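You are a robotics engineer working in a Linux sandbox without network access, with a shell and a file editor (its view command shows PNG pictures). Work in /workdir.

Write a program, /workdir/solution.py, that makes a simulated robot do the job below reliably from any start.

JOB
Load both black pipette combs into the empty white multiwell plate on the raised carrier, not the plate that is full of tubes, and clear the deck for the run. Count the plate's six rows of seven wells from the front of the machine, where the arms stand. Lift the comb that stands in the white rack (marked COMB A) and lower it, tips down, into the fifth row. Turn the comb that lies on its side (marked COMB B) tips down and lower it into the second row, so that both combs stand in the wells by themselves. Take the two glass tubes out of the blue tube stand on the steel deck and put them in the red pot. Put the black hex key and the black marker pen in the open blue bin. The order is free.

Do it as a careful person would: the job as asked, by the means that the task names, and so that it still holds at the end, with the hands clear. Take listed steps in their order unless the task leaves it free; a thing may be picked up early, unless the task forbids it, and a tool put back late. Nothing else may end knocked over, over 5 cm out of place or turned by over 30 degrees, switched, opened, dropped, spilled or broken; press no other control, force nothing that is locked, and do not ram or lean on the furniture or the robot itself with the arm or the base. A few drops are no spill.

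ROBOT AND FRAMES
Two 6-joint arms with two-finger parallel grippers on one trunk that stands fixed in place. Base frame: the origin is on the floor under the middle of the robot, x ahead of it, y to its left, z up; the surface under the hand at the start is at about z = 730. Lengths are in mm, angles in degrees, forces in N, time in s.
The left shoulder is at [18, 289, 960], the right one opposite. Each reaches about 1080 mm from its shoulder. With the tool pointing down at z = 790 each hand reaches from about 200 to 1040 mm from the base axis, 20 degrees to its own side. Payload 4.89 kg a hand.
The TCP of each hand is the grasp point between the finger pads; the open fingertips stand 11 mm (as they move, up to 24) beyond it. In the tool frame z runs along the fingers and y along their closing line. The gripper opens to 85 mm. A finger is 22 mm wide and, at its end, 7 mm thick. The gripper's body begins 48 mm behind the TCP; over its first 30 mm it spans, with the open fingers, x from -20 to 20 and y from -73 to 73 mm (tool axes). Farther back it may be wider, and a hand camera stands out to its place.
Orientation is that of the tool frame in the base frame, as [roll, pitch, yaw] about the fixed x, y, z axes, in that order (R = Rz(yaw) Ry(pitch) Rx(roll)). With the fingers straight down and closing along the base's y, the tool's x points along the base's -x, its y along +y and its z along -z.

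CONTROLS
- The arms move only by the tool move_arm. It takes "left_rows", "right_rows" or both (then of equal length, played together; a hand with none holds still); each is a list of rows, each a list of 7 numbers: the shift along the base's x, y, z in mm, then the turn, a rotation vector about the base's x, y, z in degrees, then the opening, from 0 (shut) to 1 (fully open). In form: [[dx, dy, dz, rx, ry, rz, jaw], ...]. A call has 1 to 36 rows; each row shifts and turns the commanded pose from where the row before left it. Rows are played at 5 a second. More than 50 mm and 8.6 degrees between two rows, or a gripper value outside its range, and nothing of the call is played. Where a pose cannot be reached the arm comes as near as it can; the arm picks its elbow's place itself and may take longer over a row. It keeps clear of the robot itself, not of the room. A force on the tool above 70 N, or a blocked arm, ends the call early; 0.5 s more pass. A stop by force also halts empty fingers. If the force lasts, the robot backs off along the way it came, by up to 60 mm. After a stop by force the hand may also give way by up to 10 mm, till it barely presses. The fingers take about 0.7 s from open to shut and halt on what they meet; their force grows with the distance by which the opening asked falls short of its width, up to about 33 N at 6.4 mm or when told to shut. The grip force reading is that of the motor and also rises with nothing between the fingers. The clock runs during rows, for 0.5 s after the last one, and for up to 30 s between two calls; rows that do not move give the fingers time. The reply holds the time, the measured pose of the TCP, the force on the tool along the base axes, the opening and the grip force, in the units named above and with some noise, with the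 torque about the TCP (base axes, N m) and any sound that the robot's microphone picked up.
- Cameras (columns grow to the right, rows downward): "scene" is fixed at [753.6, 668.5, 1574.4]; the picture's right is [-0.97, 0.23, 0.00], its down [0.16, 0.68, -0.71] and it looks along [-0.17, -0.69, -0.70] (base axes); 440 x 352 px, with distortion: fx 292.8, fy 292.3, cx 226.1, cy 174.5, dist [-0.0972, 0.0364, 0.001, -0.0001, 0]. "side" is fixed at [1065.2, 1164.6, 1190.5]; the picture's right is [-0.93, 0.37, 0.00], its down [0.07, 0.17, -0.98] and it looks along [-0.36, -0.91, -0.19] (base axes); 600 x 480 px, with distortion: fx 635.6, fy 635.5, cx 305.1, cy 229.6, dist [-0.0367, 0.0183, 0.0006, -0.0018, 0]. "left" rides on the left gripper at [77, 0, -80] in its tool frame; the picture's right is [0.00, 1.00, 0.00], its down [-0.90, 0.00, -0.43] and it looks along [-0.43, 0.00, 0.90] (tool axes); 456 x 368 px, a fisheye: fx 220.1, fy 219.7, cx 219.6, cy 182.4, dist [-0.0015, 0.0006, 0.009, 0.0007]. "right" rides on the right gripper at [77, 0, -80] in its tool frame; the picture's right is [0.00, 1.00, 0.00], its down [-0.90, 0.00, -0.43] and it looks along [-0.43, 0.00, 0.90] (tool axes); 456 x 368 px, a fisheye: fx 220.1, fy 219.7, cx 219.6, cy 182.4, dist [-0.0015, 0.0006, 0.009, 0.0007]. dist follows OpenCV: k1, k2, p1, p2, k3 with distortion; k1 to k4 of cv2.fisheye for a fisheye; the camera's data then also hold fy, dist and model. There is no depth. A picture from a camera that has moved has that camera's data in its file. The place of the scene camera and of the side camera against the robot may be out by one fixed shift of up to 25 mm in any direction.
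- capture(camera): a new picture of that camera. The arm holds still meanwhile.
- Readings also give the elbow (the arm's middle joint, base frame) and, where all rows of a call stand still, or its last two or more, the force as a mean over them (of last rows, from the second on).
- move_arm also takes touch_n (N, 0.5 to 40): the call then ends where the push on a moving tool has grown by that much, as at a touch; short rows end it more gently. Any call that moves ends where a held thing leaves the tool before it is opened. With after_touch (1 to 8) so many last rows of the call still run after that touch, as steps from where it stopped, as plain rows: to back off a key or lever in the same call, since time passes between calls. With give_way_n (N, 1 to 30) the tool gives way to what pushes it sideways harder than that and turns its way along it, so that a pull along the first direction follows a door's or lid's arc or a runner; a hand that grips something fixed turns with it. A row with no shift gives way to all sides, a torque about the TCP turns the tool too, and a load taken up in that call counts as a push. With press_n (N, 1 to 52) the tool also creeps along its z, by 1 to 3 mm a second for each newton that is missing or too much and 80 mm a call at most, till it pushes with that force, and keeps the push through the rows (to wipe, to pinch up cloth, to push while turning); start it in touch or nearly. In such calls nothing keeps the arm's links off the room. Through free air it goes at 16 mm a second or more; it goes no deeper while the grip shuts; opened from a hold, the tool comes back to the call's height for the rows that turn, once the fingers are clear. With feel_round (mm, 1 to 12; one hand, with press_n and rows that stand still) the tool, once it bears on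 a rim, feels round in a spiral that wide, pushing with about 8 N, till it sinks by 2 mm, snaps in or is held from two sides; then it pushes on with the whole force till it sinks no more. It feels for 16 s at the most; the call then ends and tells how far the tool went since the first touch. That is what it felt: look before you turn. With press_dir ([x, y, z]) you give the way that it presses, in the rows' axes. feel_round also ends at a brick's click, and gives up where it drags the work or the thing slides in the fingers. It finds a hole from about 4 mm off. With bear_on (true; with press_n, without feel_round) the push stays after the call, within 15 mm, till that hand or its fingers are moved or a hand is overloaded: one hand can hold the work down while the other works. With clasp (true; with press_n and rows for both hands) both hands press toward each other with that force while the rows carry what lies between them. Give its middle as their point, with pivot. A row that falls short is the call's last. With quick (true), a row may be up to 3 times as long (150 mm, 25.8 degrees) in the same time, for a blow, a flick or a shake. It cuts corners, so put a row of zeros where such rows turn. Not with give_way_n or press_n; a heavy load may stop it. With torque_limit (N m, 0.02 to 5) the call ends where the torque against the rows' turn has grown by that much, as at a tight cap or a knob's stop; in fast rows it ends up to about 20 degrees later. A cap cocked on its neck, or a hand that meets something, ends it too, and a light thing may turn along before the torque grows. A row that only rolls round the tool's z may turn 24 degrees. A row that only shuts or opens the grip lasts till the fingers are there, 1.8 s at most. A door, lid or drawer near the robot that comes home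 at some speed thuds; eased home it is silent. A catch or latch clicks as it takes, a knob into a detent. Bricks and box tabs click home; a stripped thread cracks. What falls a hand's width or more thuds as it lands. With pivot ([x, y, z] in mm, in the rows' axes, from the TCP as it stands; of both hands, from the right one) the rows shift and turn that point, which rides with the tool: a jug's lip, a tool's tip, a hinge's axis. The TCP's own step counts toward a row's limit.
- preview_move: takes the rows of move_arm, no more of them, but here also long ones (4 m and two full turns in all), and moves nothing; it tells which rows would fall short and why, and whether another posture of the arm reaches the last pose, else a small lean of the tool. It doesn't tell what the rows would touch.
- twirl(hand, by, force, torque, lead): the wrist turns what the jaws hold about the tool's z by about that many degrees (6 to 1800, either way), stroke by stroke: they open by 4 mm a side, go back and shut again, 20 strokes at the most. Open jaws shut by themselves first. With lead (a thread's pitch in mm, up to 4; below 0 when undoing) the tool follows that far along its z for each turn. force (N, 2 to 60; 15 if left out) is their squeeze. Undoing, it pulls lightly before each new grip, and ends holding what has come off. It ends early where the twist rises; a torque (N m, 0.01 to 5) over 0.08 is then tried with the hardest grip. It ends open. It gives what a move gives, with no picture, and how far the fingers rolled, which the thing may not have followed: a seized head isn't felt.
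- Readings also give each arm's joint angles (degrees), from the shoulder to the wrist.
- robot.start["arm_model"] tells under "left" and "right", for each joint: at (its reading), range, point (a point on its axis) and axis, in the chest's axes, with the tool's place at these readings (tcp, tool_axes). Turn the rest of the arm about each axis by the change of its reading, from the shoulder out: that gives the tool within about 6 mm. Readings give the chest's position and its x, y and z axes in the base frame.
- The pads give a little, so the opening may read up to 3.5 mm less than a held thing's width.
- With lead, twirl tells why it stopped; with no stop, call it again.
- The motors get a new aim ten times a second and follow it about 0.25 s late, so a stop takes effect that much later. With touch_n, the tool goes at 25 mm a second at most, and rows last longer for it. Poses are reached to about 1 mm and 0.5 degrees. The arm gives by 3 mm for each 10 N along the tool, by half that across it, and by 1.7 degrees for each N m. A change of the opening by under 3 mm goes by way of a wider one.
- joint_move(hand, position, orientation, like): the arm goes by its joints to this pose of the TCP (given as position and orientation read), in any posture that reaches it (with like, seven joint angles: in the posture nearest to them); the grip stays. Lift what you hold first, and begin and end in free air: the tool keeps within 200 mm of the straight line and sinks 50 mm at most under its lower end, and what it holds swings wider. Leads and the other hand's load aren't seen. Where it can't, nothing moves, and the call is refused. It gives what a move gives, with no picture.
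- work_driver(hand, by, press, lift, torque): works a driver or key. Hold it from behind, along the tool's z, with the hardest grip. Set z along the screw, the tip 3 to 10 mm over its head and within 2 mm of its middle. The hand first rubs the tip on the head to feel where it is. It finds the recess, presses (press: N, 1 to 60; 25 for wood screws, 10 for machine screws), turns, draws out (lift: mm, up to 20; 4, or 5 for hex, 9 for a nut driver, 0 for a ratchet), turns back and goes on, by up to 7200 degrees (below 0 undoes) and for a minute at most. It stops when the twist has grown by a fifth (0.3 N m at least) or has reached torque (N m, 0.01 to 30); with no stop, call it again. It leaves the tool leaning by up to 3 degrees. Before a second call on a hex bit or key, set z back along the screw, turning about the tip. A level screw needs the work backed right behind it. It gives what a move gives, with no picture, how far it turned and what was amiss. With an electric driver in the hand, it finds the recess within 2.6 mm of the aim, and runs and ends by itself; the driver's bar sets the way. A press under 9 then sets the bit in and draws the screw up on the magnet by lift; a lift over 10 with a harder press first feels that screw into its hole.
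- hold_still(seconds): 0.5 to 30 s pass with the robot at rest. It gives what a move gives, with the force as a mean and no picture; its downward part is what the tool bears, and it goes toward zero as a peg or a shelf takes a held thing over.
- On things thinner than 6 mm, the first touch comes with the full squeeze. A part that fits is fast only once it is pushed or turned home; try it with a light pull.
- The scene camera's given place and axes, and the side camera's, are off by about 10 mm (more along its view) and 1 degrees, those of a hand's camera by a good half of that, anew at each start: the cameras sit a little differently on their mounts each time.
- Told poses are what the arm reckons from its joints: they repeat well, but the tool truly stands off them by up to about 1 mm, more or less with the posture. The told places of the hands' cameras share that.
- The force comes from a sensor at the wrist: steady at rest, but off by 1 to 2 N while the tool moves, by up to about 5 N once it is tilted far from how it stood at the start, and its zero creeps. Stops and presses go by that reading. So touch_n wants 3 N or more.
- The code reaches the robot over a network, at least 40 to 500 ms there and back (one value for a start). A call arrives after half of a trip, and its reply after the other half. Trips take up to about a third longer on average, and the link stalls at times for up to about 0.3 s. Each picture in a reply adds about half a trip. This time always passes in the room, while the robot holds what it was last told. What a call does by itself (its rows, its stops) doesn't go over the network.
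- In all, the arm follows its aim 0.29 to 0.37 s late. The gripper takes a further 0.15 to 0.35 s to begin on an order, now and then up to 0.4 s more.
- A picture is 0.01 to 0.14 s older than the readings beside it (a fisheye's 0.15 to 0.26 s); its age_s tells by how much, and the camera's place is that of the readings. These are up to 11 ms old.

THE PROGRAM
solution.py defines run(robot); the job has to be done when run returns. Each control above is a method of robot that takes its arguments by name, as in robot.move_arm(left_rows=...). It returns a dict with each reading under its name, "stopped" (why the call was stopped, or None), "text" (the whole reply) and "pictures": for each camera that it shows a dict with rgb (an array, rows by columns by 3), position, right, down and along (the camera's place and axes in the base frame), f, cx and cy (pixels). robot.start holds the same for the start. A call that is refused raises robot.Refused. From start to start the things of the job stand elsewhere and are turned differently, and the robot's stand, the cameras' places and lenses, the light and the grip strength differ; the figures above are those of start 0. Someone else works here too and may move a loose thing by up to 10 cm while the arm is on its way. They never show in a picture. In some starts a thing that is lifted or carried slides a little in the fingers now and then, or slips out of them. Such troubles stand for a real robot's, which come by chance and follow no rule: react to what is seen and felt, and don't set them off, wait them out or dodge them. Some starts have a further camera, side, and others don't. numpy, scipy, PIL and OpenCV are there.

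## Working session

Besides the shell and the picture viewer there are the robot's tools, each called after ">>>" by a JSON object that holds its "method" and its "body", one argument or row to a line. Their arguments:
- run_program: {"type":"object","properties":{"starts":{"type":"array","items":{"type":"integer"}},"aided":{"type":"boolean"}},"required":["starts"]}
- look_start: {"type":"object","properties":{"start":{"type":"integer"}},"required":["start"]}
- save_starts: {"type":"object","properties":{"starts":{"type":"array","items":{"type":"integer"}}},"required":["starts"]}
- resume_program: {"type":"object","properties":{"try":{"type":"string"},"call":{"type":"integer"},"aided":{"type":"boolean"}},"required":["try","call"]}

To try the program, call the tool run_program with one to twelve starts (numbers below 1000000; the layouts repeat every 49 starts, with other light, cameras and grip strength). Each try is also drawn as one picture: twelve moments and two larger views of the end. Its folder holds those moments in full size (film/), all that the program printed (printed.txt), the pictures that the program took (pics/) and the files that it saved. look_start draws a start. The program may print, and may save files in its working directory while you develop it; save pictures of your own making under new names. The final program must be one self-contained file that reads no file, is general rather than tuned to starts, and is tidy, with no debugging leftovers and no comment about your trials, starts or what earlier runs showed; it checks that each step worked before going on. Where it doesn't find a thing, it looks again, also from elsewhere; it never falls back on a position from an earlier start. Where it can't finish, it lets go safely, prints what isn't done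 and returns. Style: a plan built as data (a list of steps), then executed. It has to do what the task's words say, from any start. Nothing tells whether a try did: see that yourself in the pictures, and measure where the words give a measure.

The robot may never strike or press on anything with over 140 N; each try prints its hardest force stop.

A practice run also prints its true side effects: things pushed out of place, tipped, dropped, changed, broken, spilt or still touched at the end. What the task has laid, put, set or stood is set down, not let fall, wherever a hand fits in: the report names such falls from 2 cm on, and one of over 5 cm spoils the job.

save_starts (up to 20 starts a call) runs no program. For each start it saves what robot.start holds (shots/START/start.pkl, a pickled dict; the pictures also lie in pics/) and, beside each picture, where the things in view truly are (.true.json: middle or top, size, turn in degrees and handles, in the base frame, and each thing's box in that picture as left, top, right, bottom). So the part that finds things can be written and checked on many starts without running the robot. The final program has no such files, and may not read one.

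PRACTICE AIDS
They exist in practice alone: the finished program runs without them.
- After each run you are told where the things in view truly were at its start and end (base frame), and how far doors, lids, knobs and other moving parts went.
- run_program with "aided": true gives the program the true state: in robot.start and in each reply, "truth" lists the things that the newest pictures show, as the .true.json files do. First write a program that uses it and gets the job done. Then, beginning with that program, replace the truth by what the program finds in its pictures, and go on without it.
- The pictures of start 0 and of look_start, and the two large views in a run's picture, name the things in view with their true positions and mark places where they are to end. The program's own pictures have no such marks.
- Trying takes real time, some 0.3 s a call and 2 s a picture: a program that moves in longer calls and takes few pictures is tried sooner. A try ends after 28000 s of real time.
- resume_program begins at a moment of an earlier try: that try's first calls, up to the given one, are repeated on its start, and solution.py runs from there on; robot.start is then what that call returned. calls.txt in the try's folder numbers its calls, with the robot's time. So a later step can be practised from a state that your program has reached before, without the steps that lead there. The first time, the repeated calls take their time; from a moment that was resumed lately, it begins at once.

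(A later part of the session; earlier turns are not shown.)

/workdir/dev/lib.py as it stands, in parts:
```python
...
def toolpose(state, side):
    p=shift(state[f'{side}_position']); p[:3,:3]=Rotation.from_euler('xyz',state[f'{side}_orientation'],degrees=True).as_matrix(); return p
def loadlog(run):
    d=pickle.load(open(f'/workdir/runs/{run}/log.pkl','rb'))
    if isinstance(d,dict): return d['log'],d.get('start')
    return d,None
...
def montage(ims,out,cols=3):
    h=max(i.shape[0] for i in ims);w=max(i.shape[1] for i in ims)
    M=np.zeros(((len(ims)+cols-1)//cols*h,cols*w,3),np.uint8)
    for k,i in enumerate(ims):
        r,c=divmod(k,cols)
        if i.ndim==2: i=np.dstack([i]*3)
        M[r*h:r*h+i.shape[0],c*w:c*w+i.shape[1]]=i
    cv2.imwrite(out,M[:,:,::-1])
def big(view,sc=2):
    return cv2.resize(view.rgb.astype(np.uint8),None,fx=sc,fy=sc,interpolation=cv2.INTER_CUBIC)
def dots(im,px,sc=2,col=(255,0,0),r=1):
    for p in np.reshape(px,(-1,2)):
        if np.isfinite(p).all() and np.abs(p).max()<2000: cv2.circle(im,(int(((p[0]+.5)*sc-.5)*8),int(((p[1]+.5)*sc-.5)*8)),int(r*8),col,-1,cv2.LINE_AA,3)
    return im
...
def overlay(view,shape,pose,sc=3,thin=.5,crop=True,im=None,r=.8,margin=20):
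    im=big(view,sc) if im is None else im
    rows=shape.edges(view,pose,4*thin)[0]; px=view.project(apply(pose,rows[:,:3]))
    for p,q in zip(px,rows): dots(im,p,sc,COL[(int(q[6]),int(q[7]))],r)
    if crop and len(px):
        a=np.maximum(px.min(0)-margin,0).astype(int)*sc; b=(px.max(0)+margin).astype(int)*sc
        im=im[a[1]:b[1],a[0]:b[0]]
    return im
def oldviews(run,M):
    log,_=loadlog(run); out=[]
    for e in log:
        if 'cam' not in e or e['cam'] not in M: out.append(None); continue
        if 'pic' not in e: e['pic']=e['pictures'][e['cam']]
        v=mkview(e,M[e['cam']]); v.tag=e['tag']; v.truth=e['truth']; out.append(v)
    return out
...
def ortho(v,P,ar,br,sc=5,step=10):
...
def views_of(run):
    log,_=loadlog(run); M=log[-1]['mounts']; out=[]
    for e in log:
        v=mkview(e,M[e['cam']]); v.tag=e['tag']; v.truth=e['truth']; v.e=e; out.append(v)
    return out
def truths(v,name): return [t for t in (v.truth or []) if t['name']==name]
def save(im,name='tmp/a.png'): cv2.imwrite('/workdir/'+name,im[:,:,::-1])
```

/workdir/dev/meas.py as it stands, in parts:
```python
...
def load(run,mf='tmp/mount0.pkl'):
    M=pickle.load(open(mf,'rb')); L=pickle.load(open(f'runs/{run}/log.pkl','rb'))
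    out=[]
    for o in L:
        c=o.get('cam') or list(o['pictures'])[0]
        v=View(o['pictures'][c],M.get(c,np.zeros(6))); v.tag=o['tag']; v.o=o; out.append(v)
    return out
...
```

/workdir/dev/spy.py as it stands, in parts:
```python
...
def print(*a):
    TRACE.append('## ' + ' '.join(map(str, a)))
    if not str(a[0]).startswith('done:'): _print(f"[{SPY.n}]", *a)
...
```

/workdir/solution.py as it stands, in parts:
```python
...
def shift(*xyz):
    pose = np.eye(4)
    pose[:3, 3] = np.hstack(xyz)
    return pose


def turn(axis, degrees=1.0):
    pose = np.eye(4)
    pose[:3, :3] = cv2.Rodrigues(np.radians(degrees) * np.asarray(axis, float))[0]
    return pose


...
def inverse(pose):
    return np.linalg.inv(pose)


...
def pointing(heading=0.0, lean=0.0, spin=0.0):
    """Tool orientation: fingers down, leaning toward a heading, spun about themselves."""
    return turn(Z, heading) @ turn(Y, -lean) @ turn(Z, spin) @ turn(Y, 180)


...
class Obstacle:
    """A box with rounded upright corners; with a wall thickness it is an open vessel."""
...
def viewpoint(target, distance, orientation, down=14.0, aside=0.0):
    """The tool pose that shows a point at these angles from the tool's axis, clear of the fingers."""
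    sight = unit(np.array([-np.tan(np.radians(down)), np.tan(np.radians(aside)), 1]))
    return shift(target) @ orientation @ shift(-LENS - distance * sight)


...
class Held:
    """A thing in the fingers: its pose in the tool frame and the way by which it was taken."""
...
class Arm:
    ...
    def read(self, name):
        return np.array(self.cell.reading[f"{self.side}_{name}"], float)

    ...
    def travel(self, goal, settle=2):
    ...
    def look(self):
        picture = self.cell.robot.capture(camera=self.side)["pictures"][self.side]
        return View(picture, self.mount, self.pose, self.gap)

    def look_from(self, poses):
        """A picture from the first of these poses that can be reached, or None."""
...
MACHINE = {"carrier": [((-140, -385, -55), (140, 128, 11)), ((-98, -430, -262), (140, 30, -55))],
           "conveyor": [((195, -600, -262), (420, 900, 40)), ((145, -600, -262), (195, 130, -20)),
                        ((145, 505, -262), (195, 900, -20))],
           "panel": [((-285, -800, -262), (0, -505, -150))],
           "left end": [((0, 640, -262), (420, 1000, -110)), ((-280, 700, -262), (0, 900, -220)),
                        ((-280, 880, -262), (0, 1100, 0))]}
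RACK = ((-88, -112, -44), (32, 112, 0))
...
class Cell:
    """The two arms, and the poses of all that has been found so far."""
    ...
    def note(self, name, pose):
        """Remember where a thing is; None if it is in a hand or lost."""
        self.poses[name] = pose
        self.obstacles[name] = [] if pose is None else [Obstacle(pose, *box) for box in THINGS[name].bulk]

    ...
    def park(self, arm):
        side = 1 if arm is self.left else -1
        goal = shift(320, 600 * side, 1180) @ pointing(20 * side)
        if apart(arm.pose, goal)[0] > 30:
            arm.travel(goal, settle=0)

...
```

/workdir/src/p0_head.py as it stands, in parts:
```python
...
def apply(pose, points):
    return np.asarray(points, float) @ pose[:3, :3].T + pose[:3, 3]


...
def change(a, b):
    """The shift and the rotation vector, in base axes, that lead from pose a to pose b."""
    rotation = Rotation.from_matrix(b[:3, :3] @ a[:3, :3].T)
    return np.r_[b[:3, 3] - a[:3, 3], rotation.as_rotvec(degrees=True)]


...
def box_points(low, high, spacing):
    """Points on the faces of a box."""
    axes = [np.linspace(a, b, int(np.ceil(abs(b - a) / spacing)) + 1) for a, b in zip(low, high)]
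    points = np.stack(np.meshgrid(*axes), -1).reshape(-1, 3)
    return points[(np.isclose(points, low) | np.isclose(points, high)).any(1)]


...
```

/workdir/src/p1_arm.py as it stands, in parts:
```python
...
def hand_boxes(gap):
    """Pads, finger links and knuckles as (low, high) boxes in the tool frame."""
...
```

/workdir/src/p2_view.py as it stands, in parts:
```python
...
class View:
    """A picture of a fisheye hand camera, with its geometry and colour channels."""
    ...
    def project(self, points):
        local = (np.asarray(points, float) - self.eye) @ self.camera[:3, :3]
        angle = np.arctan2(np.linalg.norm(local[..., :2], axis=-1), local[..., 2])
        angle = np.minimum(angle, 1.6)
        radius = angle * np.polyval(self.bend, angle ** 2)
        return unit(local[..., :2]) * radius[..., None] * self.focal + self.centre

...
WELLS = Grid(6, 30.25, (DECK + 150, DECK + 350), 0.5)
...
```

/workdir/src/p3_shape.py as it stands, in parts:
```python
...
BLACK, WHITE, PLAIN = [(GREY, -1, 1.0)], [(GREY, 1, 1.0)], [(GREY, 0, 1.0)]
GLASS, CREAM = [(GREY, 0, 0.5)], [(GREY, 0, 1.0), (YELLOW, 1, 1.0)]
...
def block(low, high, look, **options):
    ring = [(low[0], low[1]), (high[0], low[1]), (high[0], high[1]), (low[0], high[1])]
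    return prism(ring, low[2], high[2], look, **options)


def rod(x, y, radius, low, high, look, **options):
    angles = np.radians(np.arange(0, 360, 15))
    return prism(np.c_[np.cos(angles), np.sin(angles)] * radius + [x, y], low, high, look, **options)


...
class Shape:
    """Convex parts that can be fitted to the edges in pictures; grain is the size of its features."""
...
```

View /workdir/tmp/a.png

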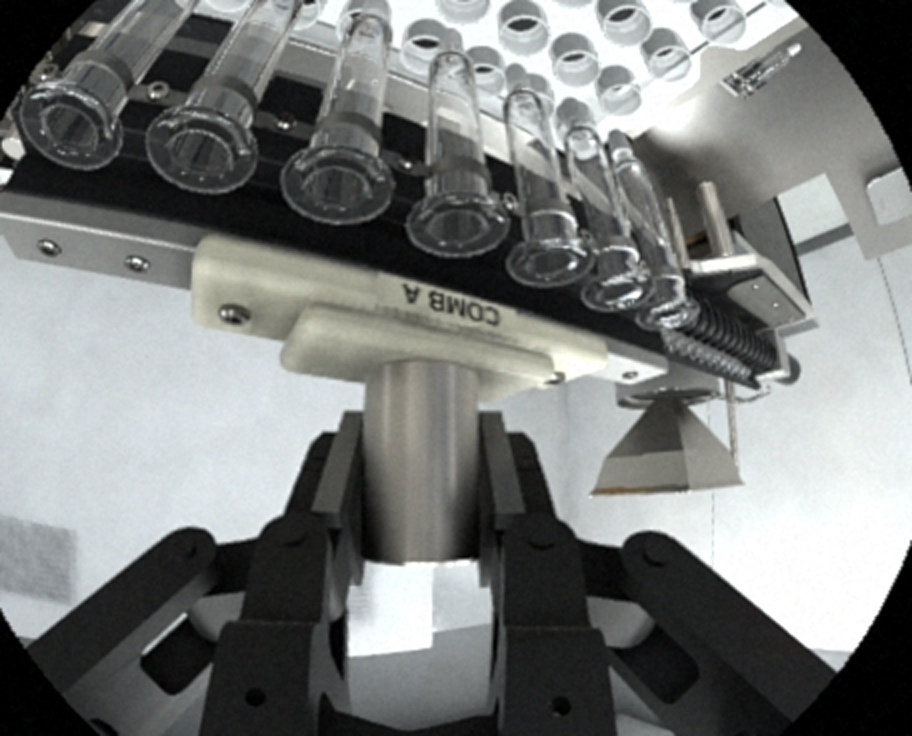

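View /workdir/tmp/b.png

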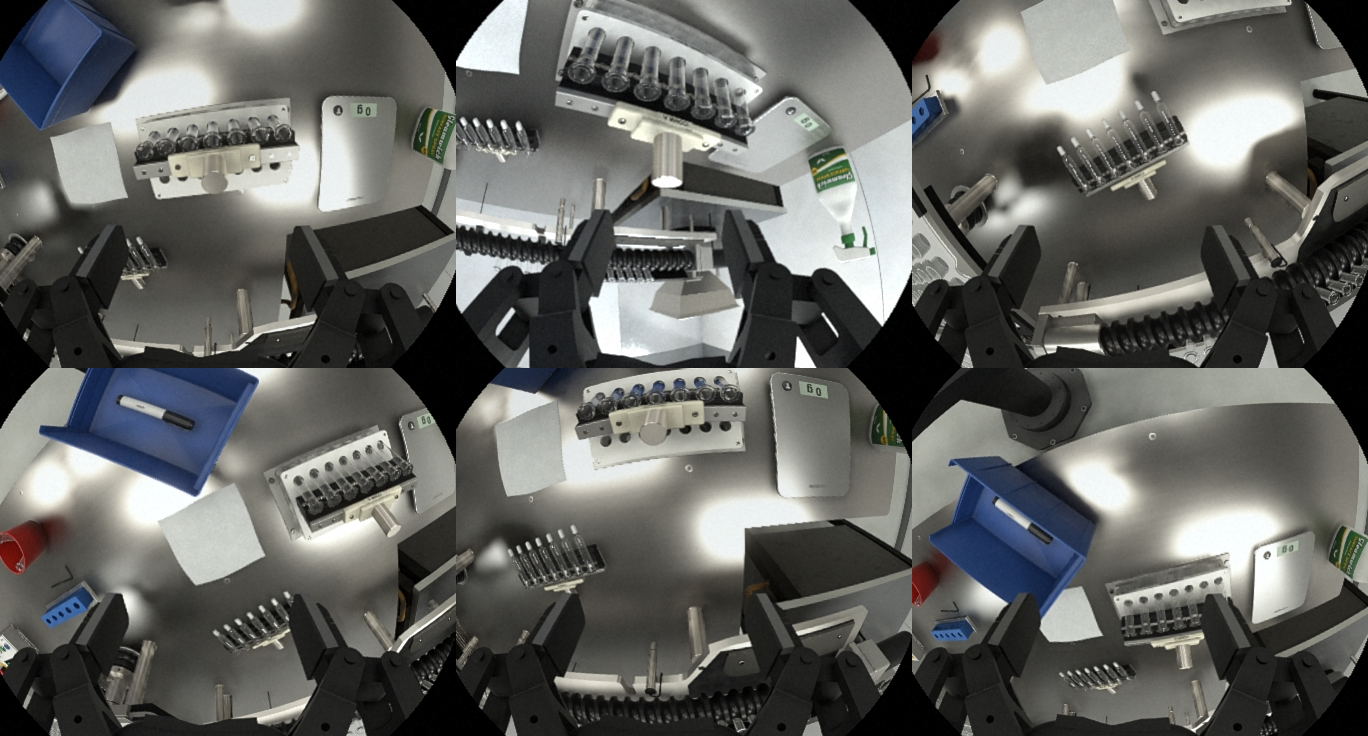

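```bash
cd /workdir && cat > dev/resume.py <<'EOF'
"""python3 dev/resume.py RUN PIC body.py : builds solution.py that rebuilds the cell as at that picture and runs body(cell)"""
import sys,pickle,base64,subprocess,glob,numpy as np
run,k,body=sys.argv[1],int(sys.argv[2]),sys.argv[3]
d=pickle.load(open(f'/workdir/runs/{run}/log.pkl','rb')); e=d['log'][k]
def plain(x):
    if isinstance(x,np.ndarray): return x.tolist()
    if isinstance(x,dict): return {k:plain(v) for k,v in x.items()}
    if isinstance(x,(list,tuple)): return [plain(v) for v in x]
    if isinstance(x,np.generic): return x.item()
    return x
S=plain(dict(start={k:v for k,v in d['start'].items() if k in('arm_model','chest position')},state={k:v for k,v in e['state'].items() if k!='text'},**{k:e[k] for k in('poses','plate','rack','mounts','held')}))
src=''.join(open(f).read() for f in sorted(glob.glob('/workdir/src/p[0-9]_*.py')))
src+=f'''
_S={S!r}
def run(robot):
    robot.start={{**_S['start'],**_S['state'],**robot.start}}; robot.last=robot.start
    cell=Cell(robot); A=np.array
    cell.plate,cell.rack=A(_S['plate']),A(_S['rack'])
    for k in('unseen deck','unseen machine'): cell.obstacles.pop(k,None)
    cell.obstacles.update({{n:[Obstacle(cell.plate,*b) for b in bs] for n,bs in MACHINE.items()}}); cell.obstacles['rack']=[Obstacle(cell.rack,*RACK)]
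    for n,p in _S['poses'].items(): cell.note(n,None if p is None else A(p))
    for a in(cell.left,cell.right):
        a.mount=A(_S['mounts'][a.side]); a.opening=a.gap
        if a.side in _S['held']:
            n,p=_S['held'][a.side]; a.held=Held(n,A(p),a.gap,[a.pose,a.pose]); a.opening=0.0 if n!='tube' else 18.5
    body(cell)
'''+open(body).read()+open('/workdir/dev/spy.py').read()
open('/workdir/solution.py','w').write(src); print('call',e['call'])
EOF
cat > tmp/body.py <<'EOF'
def body(cell):
    L,R=cell.left,cell.right
    C=np.array([640,60,1090.])
    R.look()
    for yaw,views in ((0,[(-90,90,270),(-90,65,270),(-60,90,260),(-120,80,260)]),(85,[(-90,90,190),(-90,60,200),(-90,112,200),(-60,90,220)]),(-60,[(-60,100,200),(-60,120,210),(-90,100,220),(-45,105,200)])):
        cell.note('comb A',None); cell.park(L)
        comb=shift(C)@turn(Z,yaw)@shift(-10,0,-80)
        try: R.travel(comb@inverse(R.held.pose))
        except Failed as e: print(yaw,e); continue
        R.look(); cell.note('comb A',comb)
        for h,l,d in views:
            try:
                v=L.look_from([viewpoint(C-[0,0,15],d+m,pointing(h,l,s),12) for m in(0,30,60) for s in(0,90,-90,180)])
                if v is None: print('skip',yaw,h,l)
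            except Failed as e: print(e)
        R.look()
EOF
python3 dev/resume.py 009_start0 45 tmp/body.py
```

```text
call 183
```

>>> {"method": "resume_program", "body": {
  "try": "009_start0",
  "call": 183,
  "aided": true
}}

```text
start 0: the program ran to its end; ended at 428 s after 4 calls; force stops 0; side effects: comb a is still touched; picture: runs/010_start0/film.png
truly, at the start (base frame, mm): pipette comb middle [650.0, 340.0, 815.0], turned -90.0 degrees; left plate fifth row top [926.0, -183.0, 964.0], turned -90.0 degrees; pipette comb middle [915.0, 91.0, 751.0], turned -82.0 degrees; left plate second row top [836.0, -183.0, 964.0], turned -90.0 degrees; glass tube middle [650.0, -236.0, 788.0], turned -90.0 degrees; reject pot middle [471.0, -270.0, 773.0], turned 15.0 degrees; glass tube middle [650.0, -308.0, 788.0], turned -90.0 degrees; hex key middle [581.0, -291.0, 732.0], turned 84.0 degrees; parts bin middle [441.0, 115.0, 792.0], turned -54.0 degrees; marker pen middle [469.0, -106.0, 739.0], turned -84.0 degrees; glass tube middle [805.0, -350.0, 955.0], turned -90.0 degrees; glass tube middle [805.0, -378.0, 955.0], turned -90.0 degrees; glass tube middle [805.0, -407.0, 955.0], turned -90.0 degrees; glass tube middle [805.0, -435.0, 955.0], turned -90.0 degrees; glass tube middle [836.0, -350.0, 955.0], turned -90.0 degrees; glass tube middle [836.0, -378.0, 955.0], turned -90.0 degrees
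truly, at the end (base frame, mm): pipette comb middle [640.0, 60.0, 1087.0], turned -90.0 degrees; left plate fifth row top [926.0, -183.0, 964.0], turned -90.0 degrees; pipette comb middle [915.0, 91.0, 751.0], turned -82.0 degrees; left plate second row top [836.0, -183.0, 964.0], turned -90.0 degrees; glass tube middle [448.0, -266.0, 778.0], turned -119.0 degrees; reject pot middle [471.0, -270.0, 773.0], turned 15.0 degrees; glass tube middle [495.0, -266.0, 778.0], turned -116.0 degrees; hex key middle [581.0, -281.0, 732.0], turned 82.0 degrees; parts bin middle [441.0, 115.0, 792.0], turned -54.0 degrees; marker pen middle [437.0, 112.0, 743.0], turned 36.0 degrees; multiwell plate middle [881.0, -183.0, 989.0], turned -90.0 degrees; lint-free wipe middle [675.0, 87.0, 731.0], its own corners [[602.0, 166.0, 731.0], [598.0, 19.0, 732.0], [745.0, 11.0, 731.0], [749.0, 158.0, 731.0]], 100% lying open; spray bottle trigger middle [636.0, 803.0, 955.0], turned to -0.0 degrees (shut 0.0, open 20.0)
truly, parts that move: spray bottle trigger turns from 0 (shut) to 20 (open) degrees: -0 at the start, -0 to -0 on the way, -0 at the end; plate carrier turns from 0 (shut) to 180 (open) degrees: 0 at the start, 0 to 0 on the way, 0 at the end; digital scale tare button slides from 0 (shut) to 2 (open) mm: -0 at the start, -0 to -0 on the way, -0 at the end; black feed screw turns from 0 (shut) to 360 (open) degrees: -0 at the start, -0 to -0 on the way, -0 at the end; lift column slides from 0 (shut) to 120 (open) mm: -0 at the start, -0 to -0 on the way, -0 at the end; middle left machine door turns from 0 (shut) to 100 (open) degrees: 0 at the start, 0 to 0 on the way, 0 at the end
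                ^^^^^^^^^^^^^^^^^^^^^^^^^^^^^^^^^^^^^^^^^^^^^^^^^^^^^
                speed, settle * last)
                ^^^^^^^^^^^^^^^^^^^^^
  File "solution.py", line 356, in follow
    touched = self._play(self._eased(curve, speed), settle, **options)
  File "solution.py", line 334, in _play
    self.cell.reading = self.cell.robot.move_arm(
                        ~~~~~~~~~~~~~~~~~~~~~~~~^
        **{f"{self.side}_rows": rows[first:first + 36]}, **options)
        ^^^^^^^^^^^^^^^^^^^^^^^^^^^^^^^^^^^^^^^^^^^^^^^^^^^^^^^^^^^
  File "solution.py", line 1625, in move_arm
    s.last = o = s.r.move_arm(**k)
                 ~~~~~~~~~~~~^^^^^
           ~~~~~~~~~~~~^^
Refused: 1.0035294117647058 is not a number from 0 to 1
```

```bash
cd /workdir && sed -i "s/a.opening=a.gap$/a.opening=min(a.gap,85.)/" dev/resume.py && python3 dev/resume.py 009_start0 45 tmp/body.py
```

```text
call 183
```

>>> {"method": "resume_program", "body": {
  "try": "009_start0",
  "call": 183,
  "aided": true
}}

```text
start 0: the program ran to its end; ended at 493 s after 23 calls; force stops 0; side effects: comb a is still touched; picture: runs/011_start0/film.png
truly, at the start (base frame, mm): pipette comb middle [650.0, 340.0, 815.0], turned -90.0 degrees; left plate fifth row top [926.0, -183.0, 964.0], turned -90.0 degrees; pipette comb middle [915.0, 91.0, 751.0], turned -82.0 degrees; left plate second row top [836.0, -183.0, 964.0], turned -90.0 degrees; glass tube middle [650.0, -236.0, 788.0], turned -90.0 degrees; reject pot middle [471.0, -270.0, 773.0], turned 15.0 degrees; glass tube middle [650.0, -308.0, 788.0], turned -90.0 degrees; hex key middle [581.0, -291.0, 732.0], turned 84.0 degrees; parts bin middle [441.0, 115.0, 792.0], turned -54.0 degrees; marker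 pen middle [469.0, -106.0, 739.0], turned -84.0 degrees; glass tube middle [805.0, -350.0, 955.0], turned -90.0 degrees; glass tube middle [805.0, -378.0, 955.0], turned -90.0 degrees; glass tube middle [805.0, -407.0, 955.0], turned -90.0 degrees; glass tube middle [805.0, -435.0, 955.0], turned -90.0 degrees; glass tube middle [836.0, -350.0, 955.0], turned -90.0 degrees; glass tube middle [836.0, -378.0, 955.0], turned -90.0 degrees
truly, at the end (base frame, mm): pipette comb middle [640.0, 60.0, 1087.0], turned -150.0 degrees; left plate fifth row top [926.0, -183.0, 964.0], turned -90.0 degrees; pipette comb middle [915.0, 91.0, 751.0], turned -82.0 degrees; glass tube middle [448.0, -266.0, 778.0], turned -119.0 degrees; reject pot middle [471.0, -270.0, 773.0], turned 15.0 degrees; glass tube middle [495.0, -266.0, 778.0], turned -116.0 degrees; hex key middle [581.0, -281.0, 732.0], turned 82.0 degrees; parts bin middle [441.0, 115.0, 792.0], turned -54.0 degrees; marker pen middle [437.0, 112.0, 743.0], turned 36.0 degrees; multiwell plate middle [881.0, -183.0, 989.0], turned -90.0 degrees; lint-free wipe middle [675.0, 87.0, 731.0], its own corners [[602.0, 166.0, 731.0], [598.0, 19.0, 732.0], [745.0, 11.0, 731.0], [749.0, 158.0, 731.0]], 100% lying open
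truly, parts that move: digital scale tare button slides from 0 (shut) to 2 (open) mm: -0 at the start, -0 to -0 on the way, -0 at the end; spray bottle trigger turns from 0 (shut) to 20 (open) degrees: -0 at the start, -0 to -0 on the way, -0 at the end
[7] skip 0 -60 90
[13] skip 85 -90 90
[17] skip 85 -60 90
[22] skip -60 -60 100
[22] skip -60 -60 120
[22] skip -60 -90 100
[22] skip -60 -45 105
```

```bash
cd /workdir && cat > dev/c2.py <<'EOF'
from lib import *
V=views_of('011_start0')
for i,v in enumerate(V): print(i,v.e['cam'],v.eye.round(),[(t['centre'],t['yaw'],t['tilt'],t['handles']) for t in truths(v,'pipette comb') if t['tilt']<30])
montage([big(v,1) for v in V if v.e['cam']=='left'],'tmp/b.png')
EOF
python3 dev/c2.py
```

```text
0 right [ 590.  299. 1025.] [([661.0, 342.0, 945.0], -90.0, 5, [[672.0, 342.0, 1004.0]])]
1 right [ 564.   18. 1161.] [([640.0, 60.0, 1087.0], -90.0, 0, [[647.0, 60.0, 1146.0]])]
2 left [ 704.  376. 1080.] [([640.0, 60.0, 1087.0], -90.0, 0, [[647.0, 60.0, 1146.0]])]
3 left [ 589.  297. 1179.] [([640.0, 60.0, 1087.0], -90.0, 0, [[647.0, 60.0, 1146.0]])]
4 left [ 770.  276. 1070.] [([640.0, 60.0, 1087.0], -90.0, 0, [[647.0, 60.0, 1146.0]])]
5 right [ 564.   18. 1161.] [([640.0, 60.0, 1087.0], -90.0, 0, [[647.0, 60.0, 1146.0]])]
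6 right [ 676.  -18. 1160.] [([641.0, 61.0, 1086.0], -5.0, 0, [[641.0, 67.0, 1146.0]])]
7 left [ 634.  251. 1240.] [([641.0, 61.0, 1086.0], -5.0, 0, [[641.0, 67.0, 1146.0]])]
8 left [645. 246. 954.] [([641.0, 61.0, 1086.0], -5.0, 0, [[641.0, 67.0, 1146.0]])]
9 right [ 676.  -18. 1160.] [([641.0, 61.0, 1086.0], -5.0, 0, [[641.0, 67.0, 1146.0]])]
10 right [ 564.  105. 1160.] [([640.0, 60.0, 1087.0], -150.0, 0, [[643.0, 54.0, 1146.0]])]
11 right [ 564.  105. 1160.] [([640.0, 60.0, 1087.0], -150.0, 0, [[643.0, 54.0, 1146.0]])]
```

View /workdir/tmp/b.png

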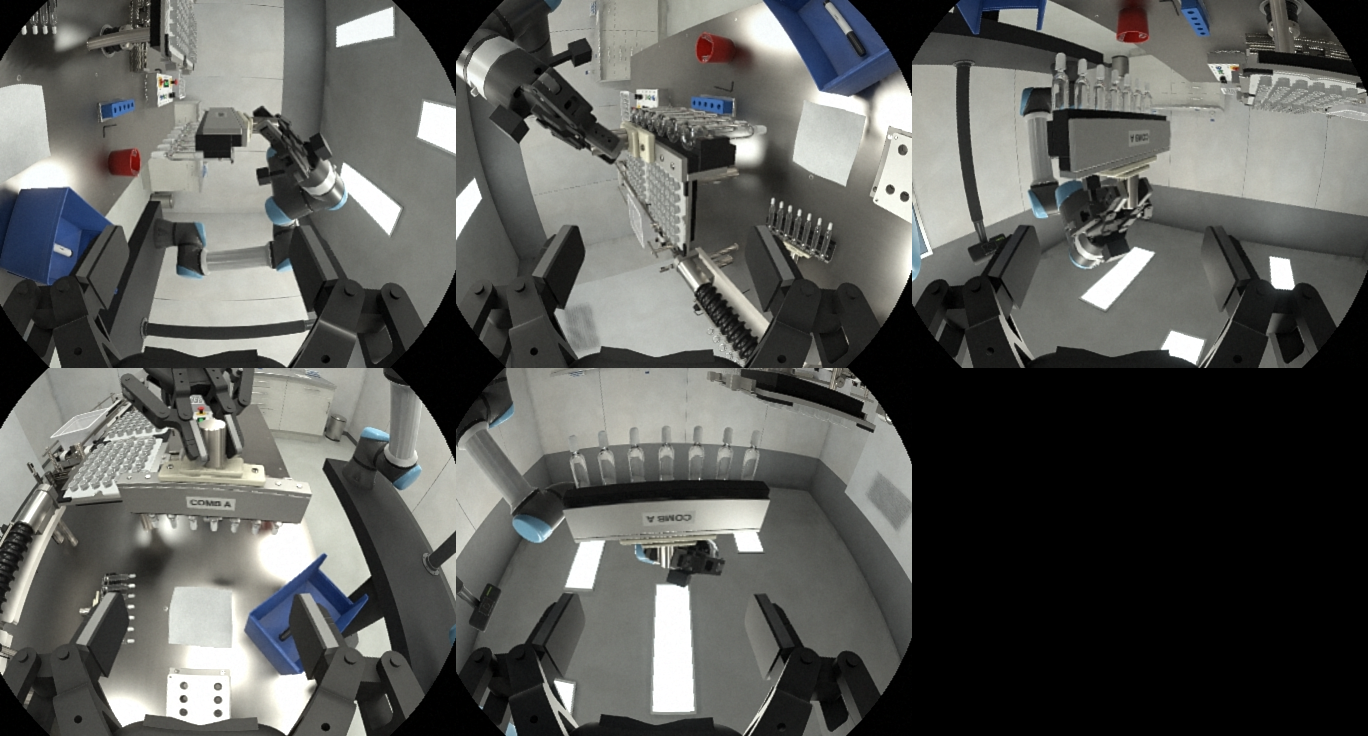

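```bash
cd /workdir && cat > dev/c3.py <<'EOF'
from lib import *
V=views_of('011_start0')
def tp(v):
    t=[t for t in truths(v,'pipette comb') if t['tilt']<30][0]
    return shift(t['centre'])@turn(Z,t['yaw']+90)@turn(Y,t['tilt'])@shift(-10,0,-80.5)
def frame(o,a,b):
    P=np.eye(4);P[:3,0]=a;P[:3,1]=b;P[:3,2]=np.cross(a,b);P[:3,3]=o;return P
if __name__=='__main__':
    ims=[ortho(V[2],tp(V[2])@frame((0,100,0),X,Z),(-25,45),(-10,125),5),
     ortho(V[3],tp(V[3])@frame((0,100,0),X,Z),(-25,45),(-10,125),5),
     ortho(V[8],tp(V[8])@frame((0,0,0),Y,Z),(-45,105),(-10,125),5)]
    save(np.hstack(ims))
EOF
python3 dev/c3.py
```

```text
(no output)
```

View /workdir/tmp/a.png

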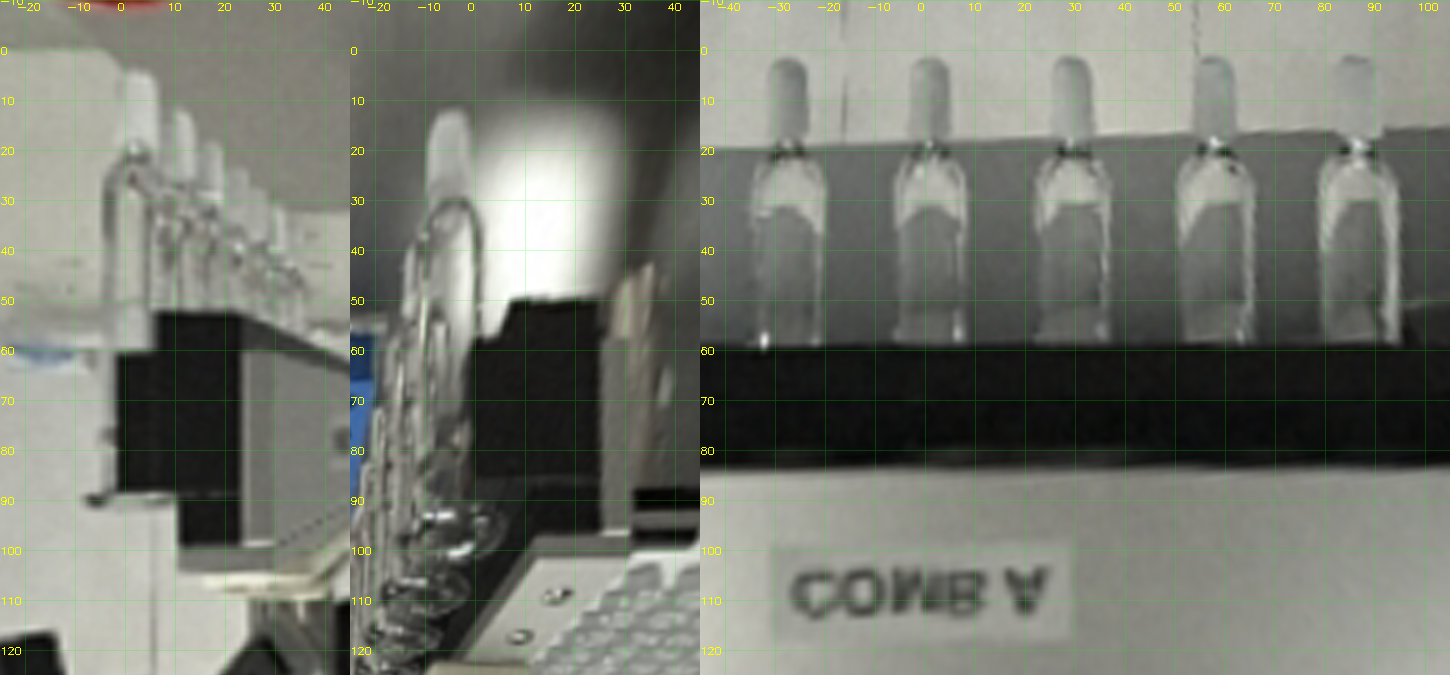

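```bash
cd /workdir && cat > dev/c4.py <<'EOF'
from c3 import *
def make(a0,a1,L,z0,z1,b0,zl,c0,z2,p1,pz0,t0,t1,Lt,z3,k0,k1,K,z4,m0,m1,M,z5,hx,hz,tr,tz0,tz,gr,gz,rr,rz0,rz1,br,bz0,bz1):
    parts=[block((a0,-L,z0),(a1,L,z1),BLACK,crease=0),block((b0,-L,zl),(a1,L,z2),BLACK,crease=0) if 0 else block((b0,-L,zl),(a1,L,z0+1),BLACK,crease=0),
      block((c0,-L,z1-1),(a1,L,z2),BLACK,crease=0),
      block((a1,-L,pz0),(p1,L,z2),PLAIN),block((t0,-Lt,z2),(t1,Lt,z3),PLAIN),
      block((k0,-K,z3),(k1,K,z4),CREAM),block((m0,-M,z4),(m1,M,z5),CREAM),rod(hx,0,12.5,z5,hz,PLAIN)]
    for y in WELLS.holes[:7,1]:
        parts+=[rod(0,y,tr,tz0,tz,PLAIN,crease=0),rod(0,y,br,bz0,bz1,GLASS,crease=0),rod(0,y,gr,gz,rz0,GLASS,opaque=False,crease=0),rod(0,y,rr,rz0,rz1,PLAIN,opaque=False,crease=0)]
    return Shape(parts,6.0)
P=dict(a0=-1.5,a1=24.5,L=100,z0=59,z1=88,b0=6.5,zl=51,c0=11.5,z2=98,p1=30.5,pz0=56,t0=11.5,t1=31,Lt=100,z3=103,k0=3,k1=31,K=50,z4=112,m0=3,m1=31,M=29,z5=119,hx=16.5,hz=161,tr=4,tz0=1,tz=17,gr=7.3,gz=26,rr=11.5,rz0=88,rz1=90.5,br=8.2,bz0=74,bz1=79)
if __name__=='__main__':
    S=make(**P)
    v=V[1]; p=tp(v)
    a=overlay(v,S,p,2,crop=False,r=.7)[:620]
    b=overlay(V[3],S,tp(V[3]),3,r=.6); c=overlay(V[7],S,tp(V[7]),3,r=.6)
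    H=620; im=np.zeros((max(H,b.shape[0]+c.shape[0]),a.shape[1]+max(b.shape[1],c.shape[1]),3),np.uint8)
    im[:H,:a.shape[1]]=a; im[:b.shape[0],a.shape[1]:a.shape[1]+b.shape[1]]=b; im[b.shape[0]:b.shape[0]+c.shape[0],a.shape[1]:a.shape[1]+c.shape[1]]=c
    save(im)
EOF
python3 dev/c4.py
```

```text
(no output)
```

View /workdir/tmp/a.png

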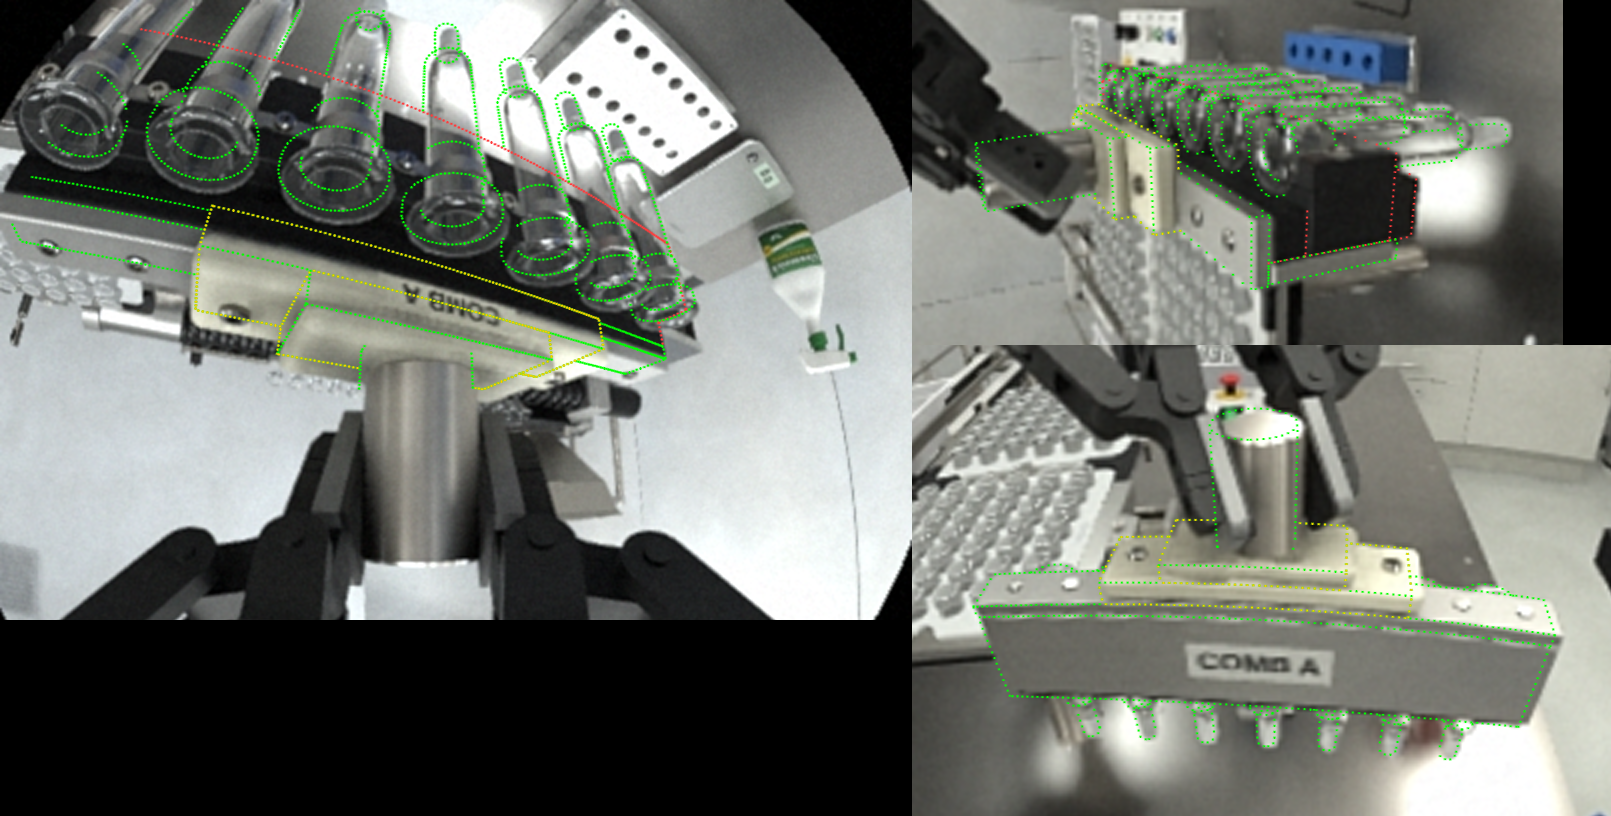

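```bash
cd /workdir && cat > dev/c5.py <<'EOF'
from c4 import *
a=np.hstack([ortho(V[2],tp(V[2])@frame((0,y,0),X,Z),(-10,45),(90,140),7) for y in (50,29)]+[ortho(V[3],tp(V[3])@frame((0,y,0),X,Z),(-10,45),(90,140),7) for y in (50,29)])
b=np.hstack([ortho(V[7],tp(V[7])@frame((31,0,0),Y,Z),(-55,55),(90,135),7),ortho(V[1],tp(V[1])@frame((0,0,112),Y,X),(-55,55),(-5,40),7)])
save(np.vstack([a,b]))
EOF
python3 dev/c5.py
```

```text
(no output)
```

View /workdir/tmp/a.png

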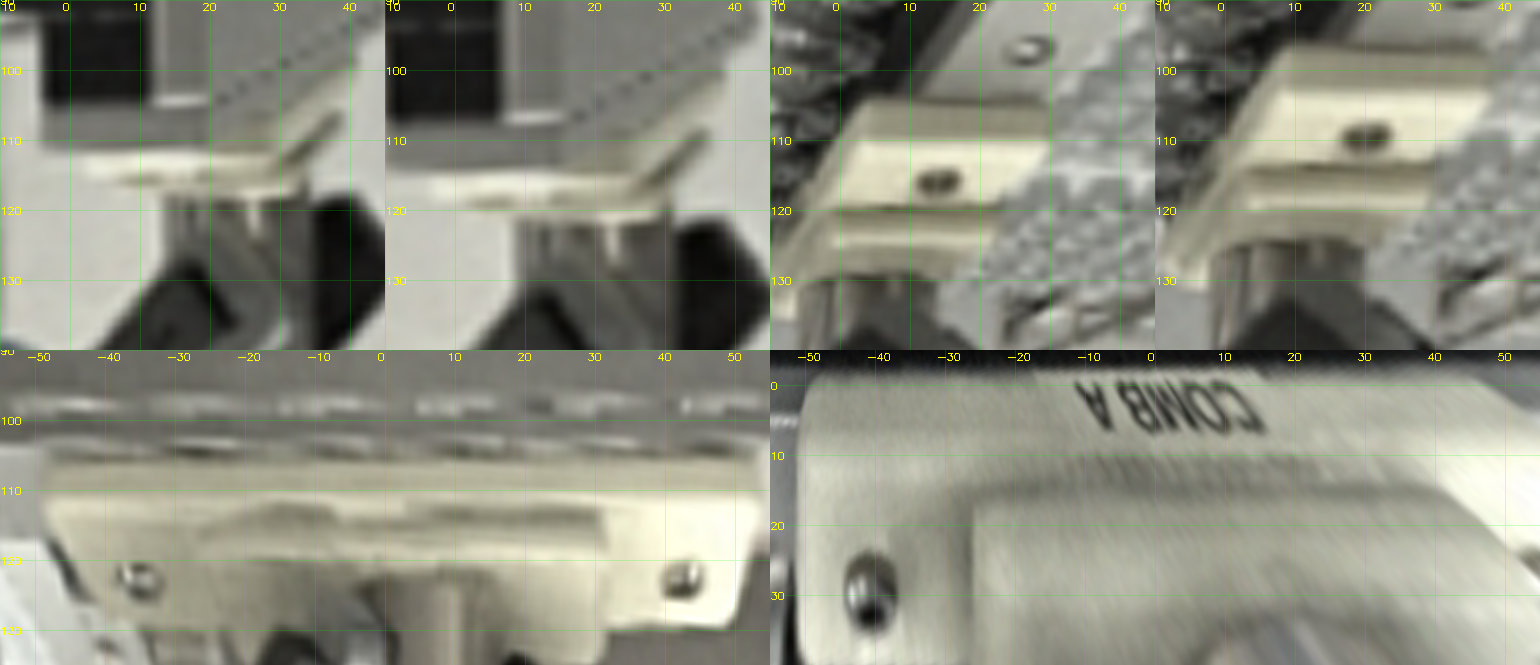

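```bash
cd /workdir && cat > dev/c6.py <<'EOF'
from c4 import *
v=V[1]; p=tp(v); print(inverse(v.tool)@p); print(apply(inverse(p),v.eye), v.e['mounts'], apply(inverse(v.tool),v.eye), v.focal,v.centre)
im=big(v,2)
for low,high in hand_boxes(v.gap)[2::2]:
    dots(im,v.project(apply(v.tool,box_points(low,high,2)[np.sum(np.isclose(box_points(low,high,2),low)|np.isclose(box_points(low,high,2),high),1)>1])),2,(255,0,0),.7)
a=np.radians(np.arange(0,360,6))
for z in(119,161): dots(im,v.project(apply(p,np.c_[16.5+12.5*np.cos(a),12.5*np.sin(a),a*0+z])),2,(0,255,0),.8)
for y in WELLS.holes[:7,1]: dots(im,v.project(apply(p,np.c_[11.5*np.cos(a),y+11.5*np.sin(a),a*0+90])),2,(0,255,255),.8)
save(im)
EOF
python3 dev/c6.py
```

```text
[[ -0.61  -0.35  -0.71 116.29]
 [ -0.5    0.86   0.     8.33]
 [  0.61   0.36  -0.71  96.49]
 [  0.     0.     0.     1.  ]]
[-66.18 -42.43 154.29] {'left': array([ 5.36,  1.49,  9.6 , -0.  ,  0.68,  0.26]), 'right': array([ 4.09,  5.34, 16.74, -0.21,  0.19,  0.15])} [ 63.01   5.53 -68.25] [220.1 219.7] [219.6 182.4]
```

View /workdir/tmp/a.png

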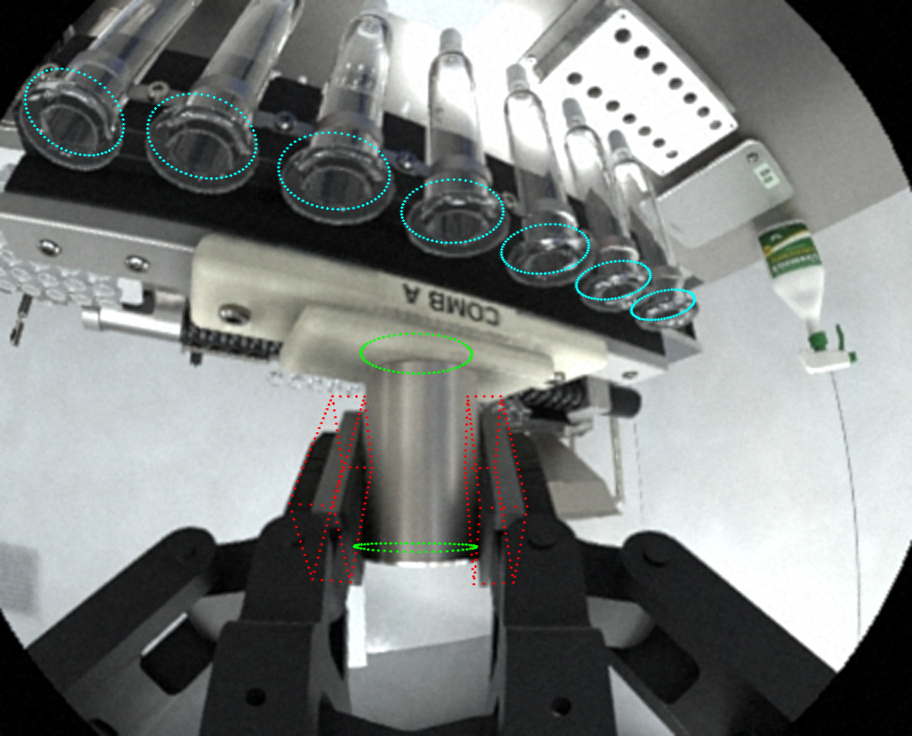

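```bash
cd /workdir && cat > dev/c7.py <<'EOF'
from lib import *
for run in('009_start0','009_start3'):
    log,st=loadlog(run); V=views_of(run)
    N={s:inverse(toolpose(st,s))@View(st['pictures'][s],np.zeros(6),np.eye(4),85).given for s in('left','right')}
    print(N['right'].round(3)); print(list(log[0]['pic'].keys()))
    D=np.array([change(v.tool,v.given@inverse(N[v.e['cam']])) for v in V])
    print(D.std(0),np.abs(D).max(0)); print(np.linalg.norm(D[:,:3],axis=1).round(1)); print(np.linalg.norm(D[:,3:],axis=1).round(2))
print(log[5]['state']['text'][:900])
EOF
python3 dev/c7.py
```

```text
[[ -0.    -0.9   -0.43  77.2 ]
 [  1.    -0.    -0.     1.41]
 [  0.    -0.43   0.9  -82.1 ]
 [  0.     0.     0.     1.  ]]
['position', 'right', 'down', 'along', 'f', 'cx', 'cy', 'fy', 'dist', 'model', 'age_s', 'rgb']
[0.99 0.74 0.41 0.06 0.05 0.04] [2.29 3.13 1.03 0.17 0.14 0.1 ]
[1.9 2.1 1.3 1.4 1.8 2.7 2.7 3.4 0.3 1.6 2.6 2.6 0.3 2.8 2.9 2.2 0.4 0.3 1.  0.9 1.2 0.5 0.5 1.3 0.9 0.3 0.9 0.4 1.4 0.8 0.8 1.4 0.7 0.5 0.4 0.5 0.8 2.7 0.6 0.7 0.9 1.9
 1.  1.5 2.2 2.2 2.7 2.5 2.4 2.5 2.3 2.7 2.4 2.3 2.3 2.4 2.3 2.5 2.6 2.4 2.3 2.2 2.  0.5 0.8 0.  0.3 1.  0.5 0.9 1.  1.3 0.3 1.2 0.6 0.4 0.2 0.4 1.  0.1 0.8 0.6 1.3 0.4
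 1.  0.5 0.4 0.3 0.2 1.  0.5 1.2 0.7 1.3 0.5 1.4]
[0.17 0.16 0.15 0.1  0.14 0.15 0.19 0.17 0.1  0.16 0.15 0.09 0.06 0.1  0.15 0.06 0.07 0.06 0.12 0.06 0.14 0.07 0.06 0.03 0.1  0.06 0.05 0.07 0.07 0.1  0.1  0.12 0.04
 0.05 0.09 0.06 0.01 0.12 0.09 0.03 0.03 0.1  0.12 0.12 0.1  0.09 0.04 0.09 0.05 0.01 0.02 0.06 0.05 0.07 0.06 0.06 0.04 0.1  0.06 0.07 0.06 0.1  0.05 0.1  0.07 0.06
 0.07 0.14 0.05 0.13 0.06 0.15 0.04 0.1  0.07 0.13 0.08 0.11 0.08 0.08 0.04 0.05 0.15 0.04 0.11 0.09 0.14 0.09 0.03 0.1  0.06 0.11 0.07 0.12 0.04 0.1 ]
[[ -0.    -0.9   -0.43  75.7 ]
 [  1.     0.    -0.    -0.8 ]
 [  0.    -0.43   0.9  -81.7 ]
 [  0.     0.     0.     1.  ]]
['position', 'right', 'down', 'along', 'f', 'cx', 'cy', 'fy', 'dist', 'model', 'age_s', 'rgb']
[1.06 0.94 0.35 0.07 0.08 0.05] [3.55 3.24 1.06 0.23 0.25 0.13]
[3.3 3.7 3.8 2.4 3.8 2.9 3.2 2.9 0.4 2.7 3.1 2.4 0.5 2.7 2.9 2.1 0.8 0.3 1.  0.7 1.7 0.8 0.9 0.7 0.9 0.3 1.1 1.  0.8 1.  0.2 0.8 0.9 1.  1.  0.9 0.8 1.2 3.3 2.9 1.6 0.6
 1.  1.1 1.  0.3 1.1 1.3 0.8 0.5 1.  1.3 0.4 1.2 0.8 1.5 0.4 1.2 1.2 1.1 0.5 0.7 1.6 0.1 1.3 1.  1.5 0.2 1.2 0.8 1.  0.6 0.9 1.5 0.2 0.9 1.  1.7 0.4 1.1]
[0.23 0.26 0.26 0.13 0.26 0.16 0.24 0.24 0.09 0.22 0.3  0.24 0.04 0.27 0.19 0.16 0.05 0.06 0.11 0.1  0.15 0.08 0.13 0.14 0.12 0.06 0.1  0.15 0.07 0.06 0.08 0.07 0.07
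 0.09 0.1  0.03 0.06 0.11 0.22 0.22 0.11 0.11 0.13 0.16 0.14 0.08 0.1  0.05 0.11 0.11 0.07 0.11 0.04 0.12 0.1  0.17 0.07 0.12 0.07 0.11 0.08 0.08 0.13 0.05 0.08 0.07
 0.12 0.09 0.13 0.09 0.01 0.11 0.08 0.13 0.05 0.07 0.04 0.07 0.07 0.09]
time: 32.6
left_position: [319.7, 599.5, 1180.1]
left_orientation: [179.9, 0.1, -160.2]
left_contact_force: [-0.3, 0.0, 0.0]
left_mean force: [-0.17, 0.1, -0.25]
left_wrist_torque: [0.0, -0.04, 0.01]
left_finger_gap: 85.3
left_grasp_force: 0.1
left_joint angles: [-59.8, -27.7, 0.0, 105.1, 77.6, 90.0, -40.0]
left_elbow: [-33.0, 246.0, 1335.7]
right_position: [907.1, -153.7, 1133.3]
right_orientation: [-150.6, -5.2, -81.2]
right_contact_force: [-1.3, -0.9, -1.1]
right_mean force: [-0.98, -0.85, -0.96]
right_wrist_torque: [0.17, -0.22, 0.12]
right_finger_gap: 85.3
right_grasp_force: 0.1
right_joint angles: [10.2, 41.9, 0.0, 45.5, 116.8, 95.2, -91.3]
right_elbow: [338.0, -363.0, 1276.0]
right joints allow a turn about the tool's z of: [260.0, -80.0]
chest position: [0.2, 0.1, 959.9]
chest axes: [[1.0, 0.0, 0.0], [0.0, 1.0, 0.0], [0.0, 0.0, 1.0]]
```

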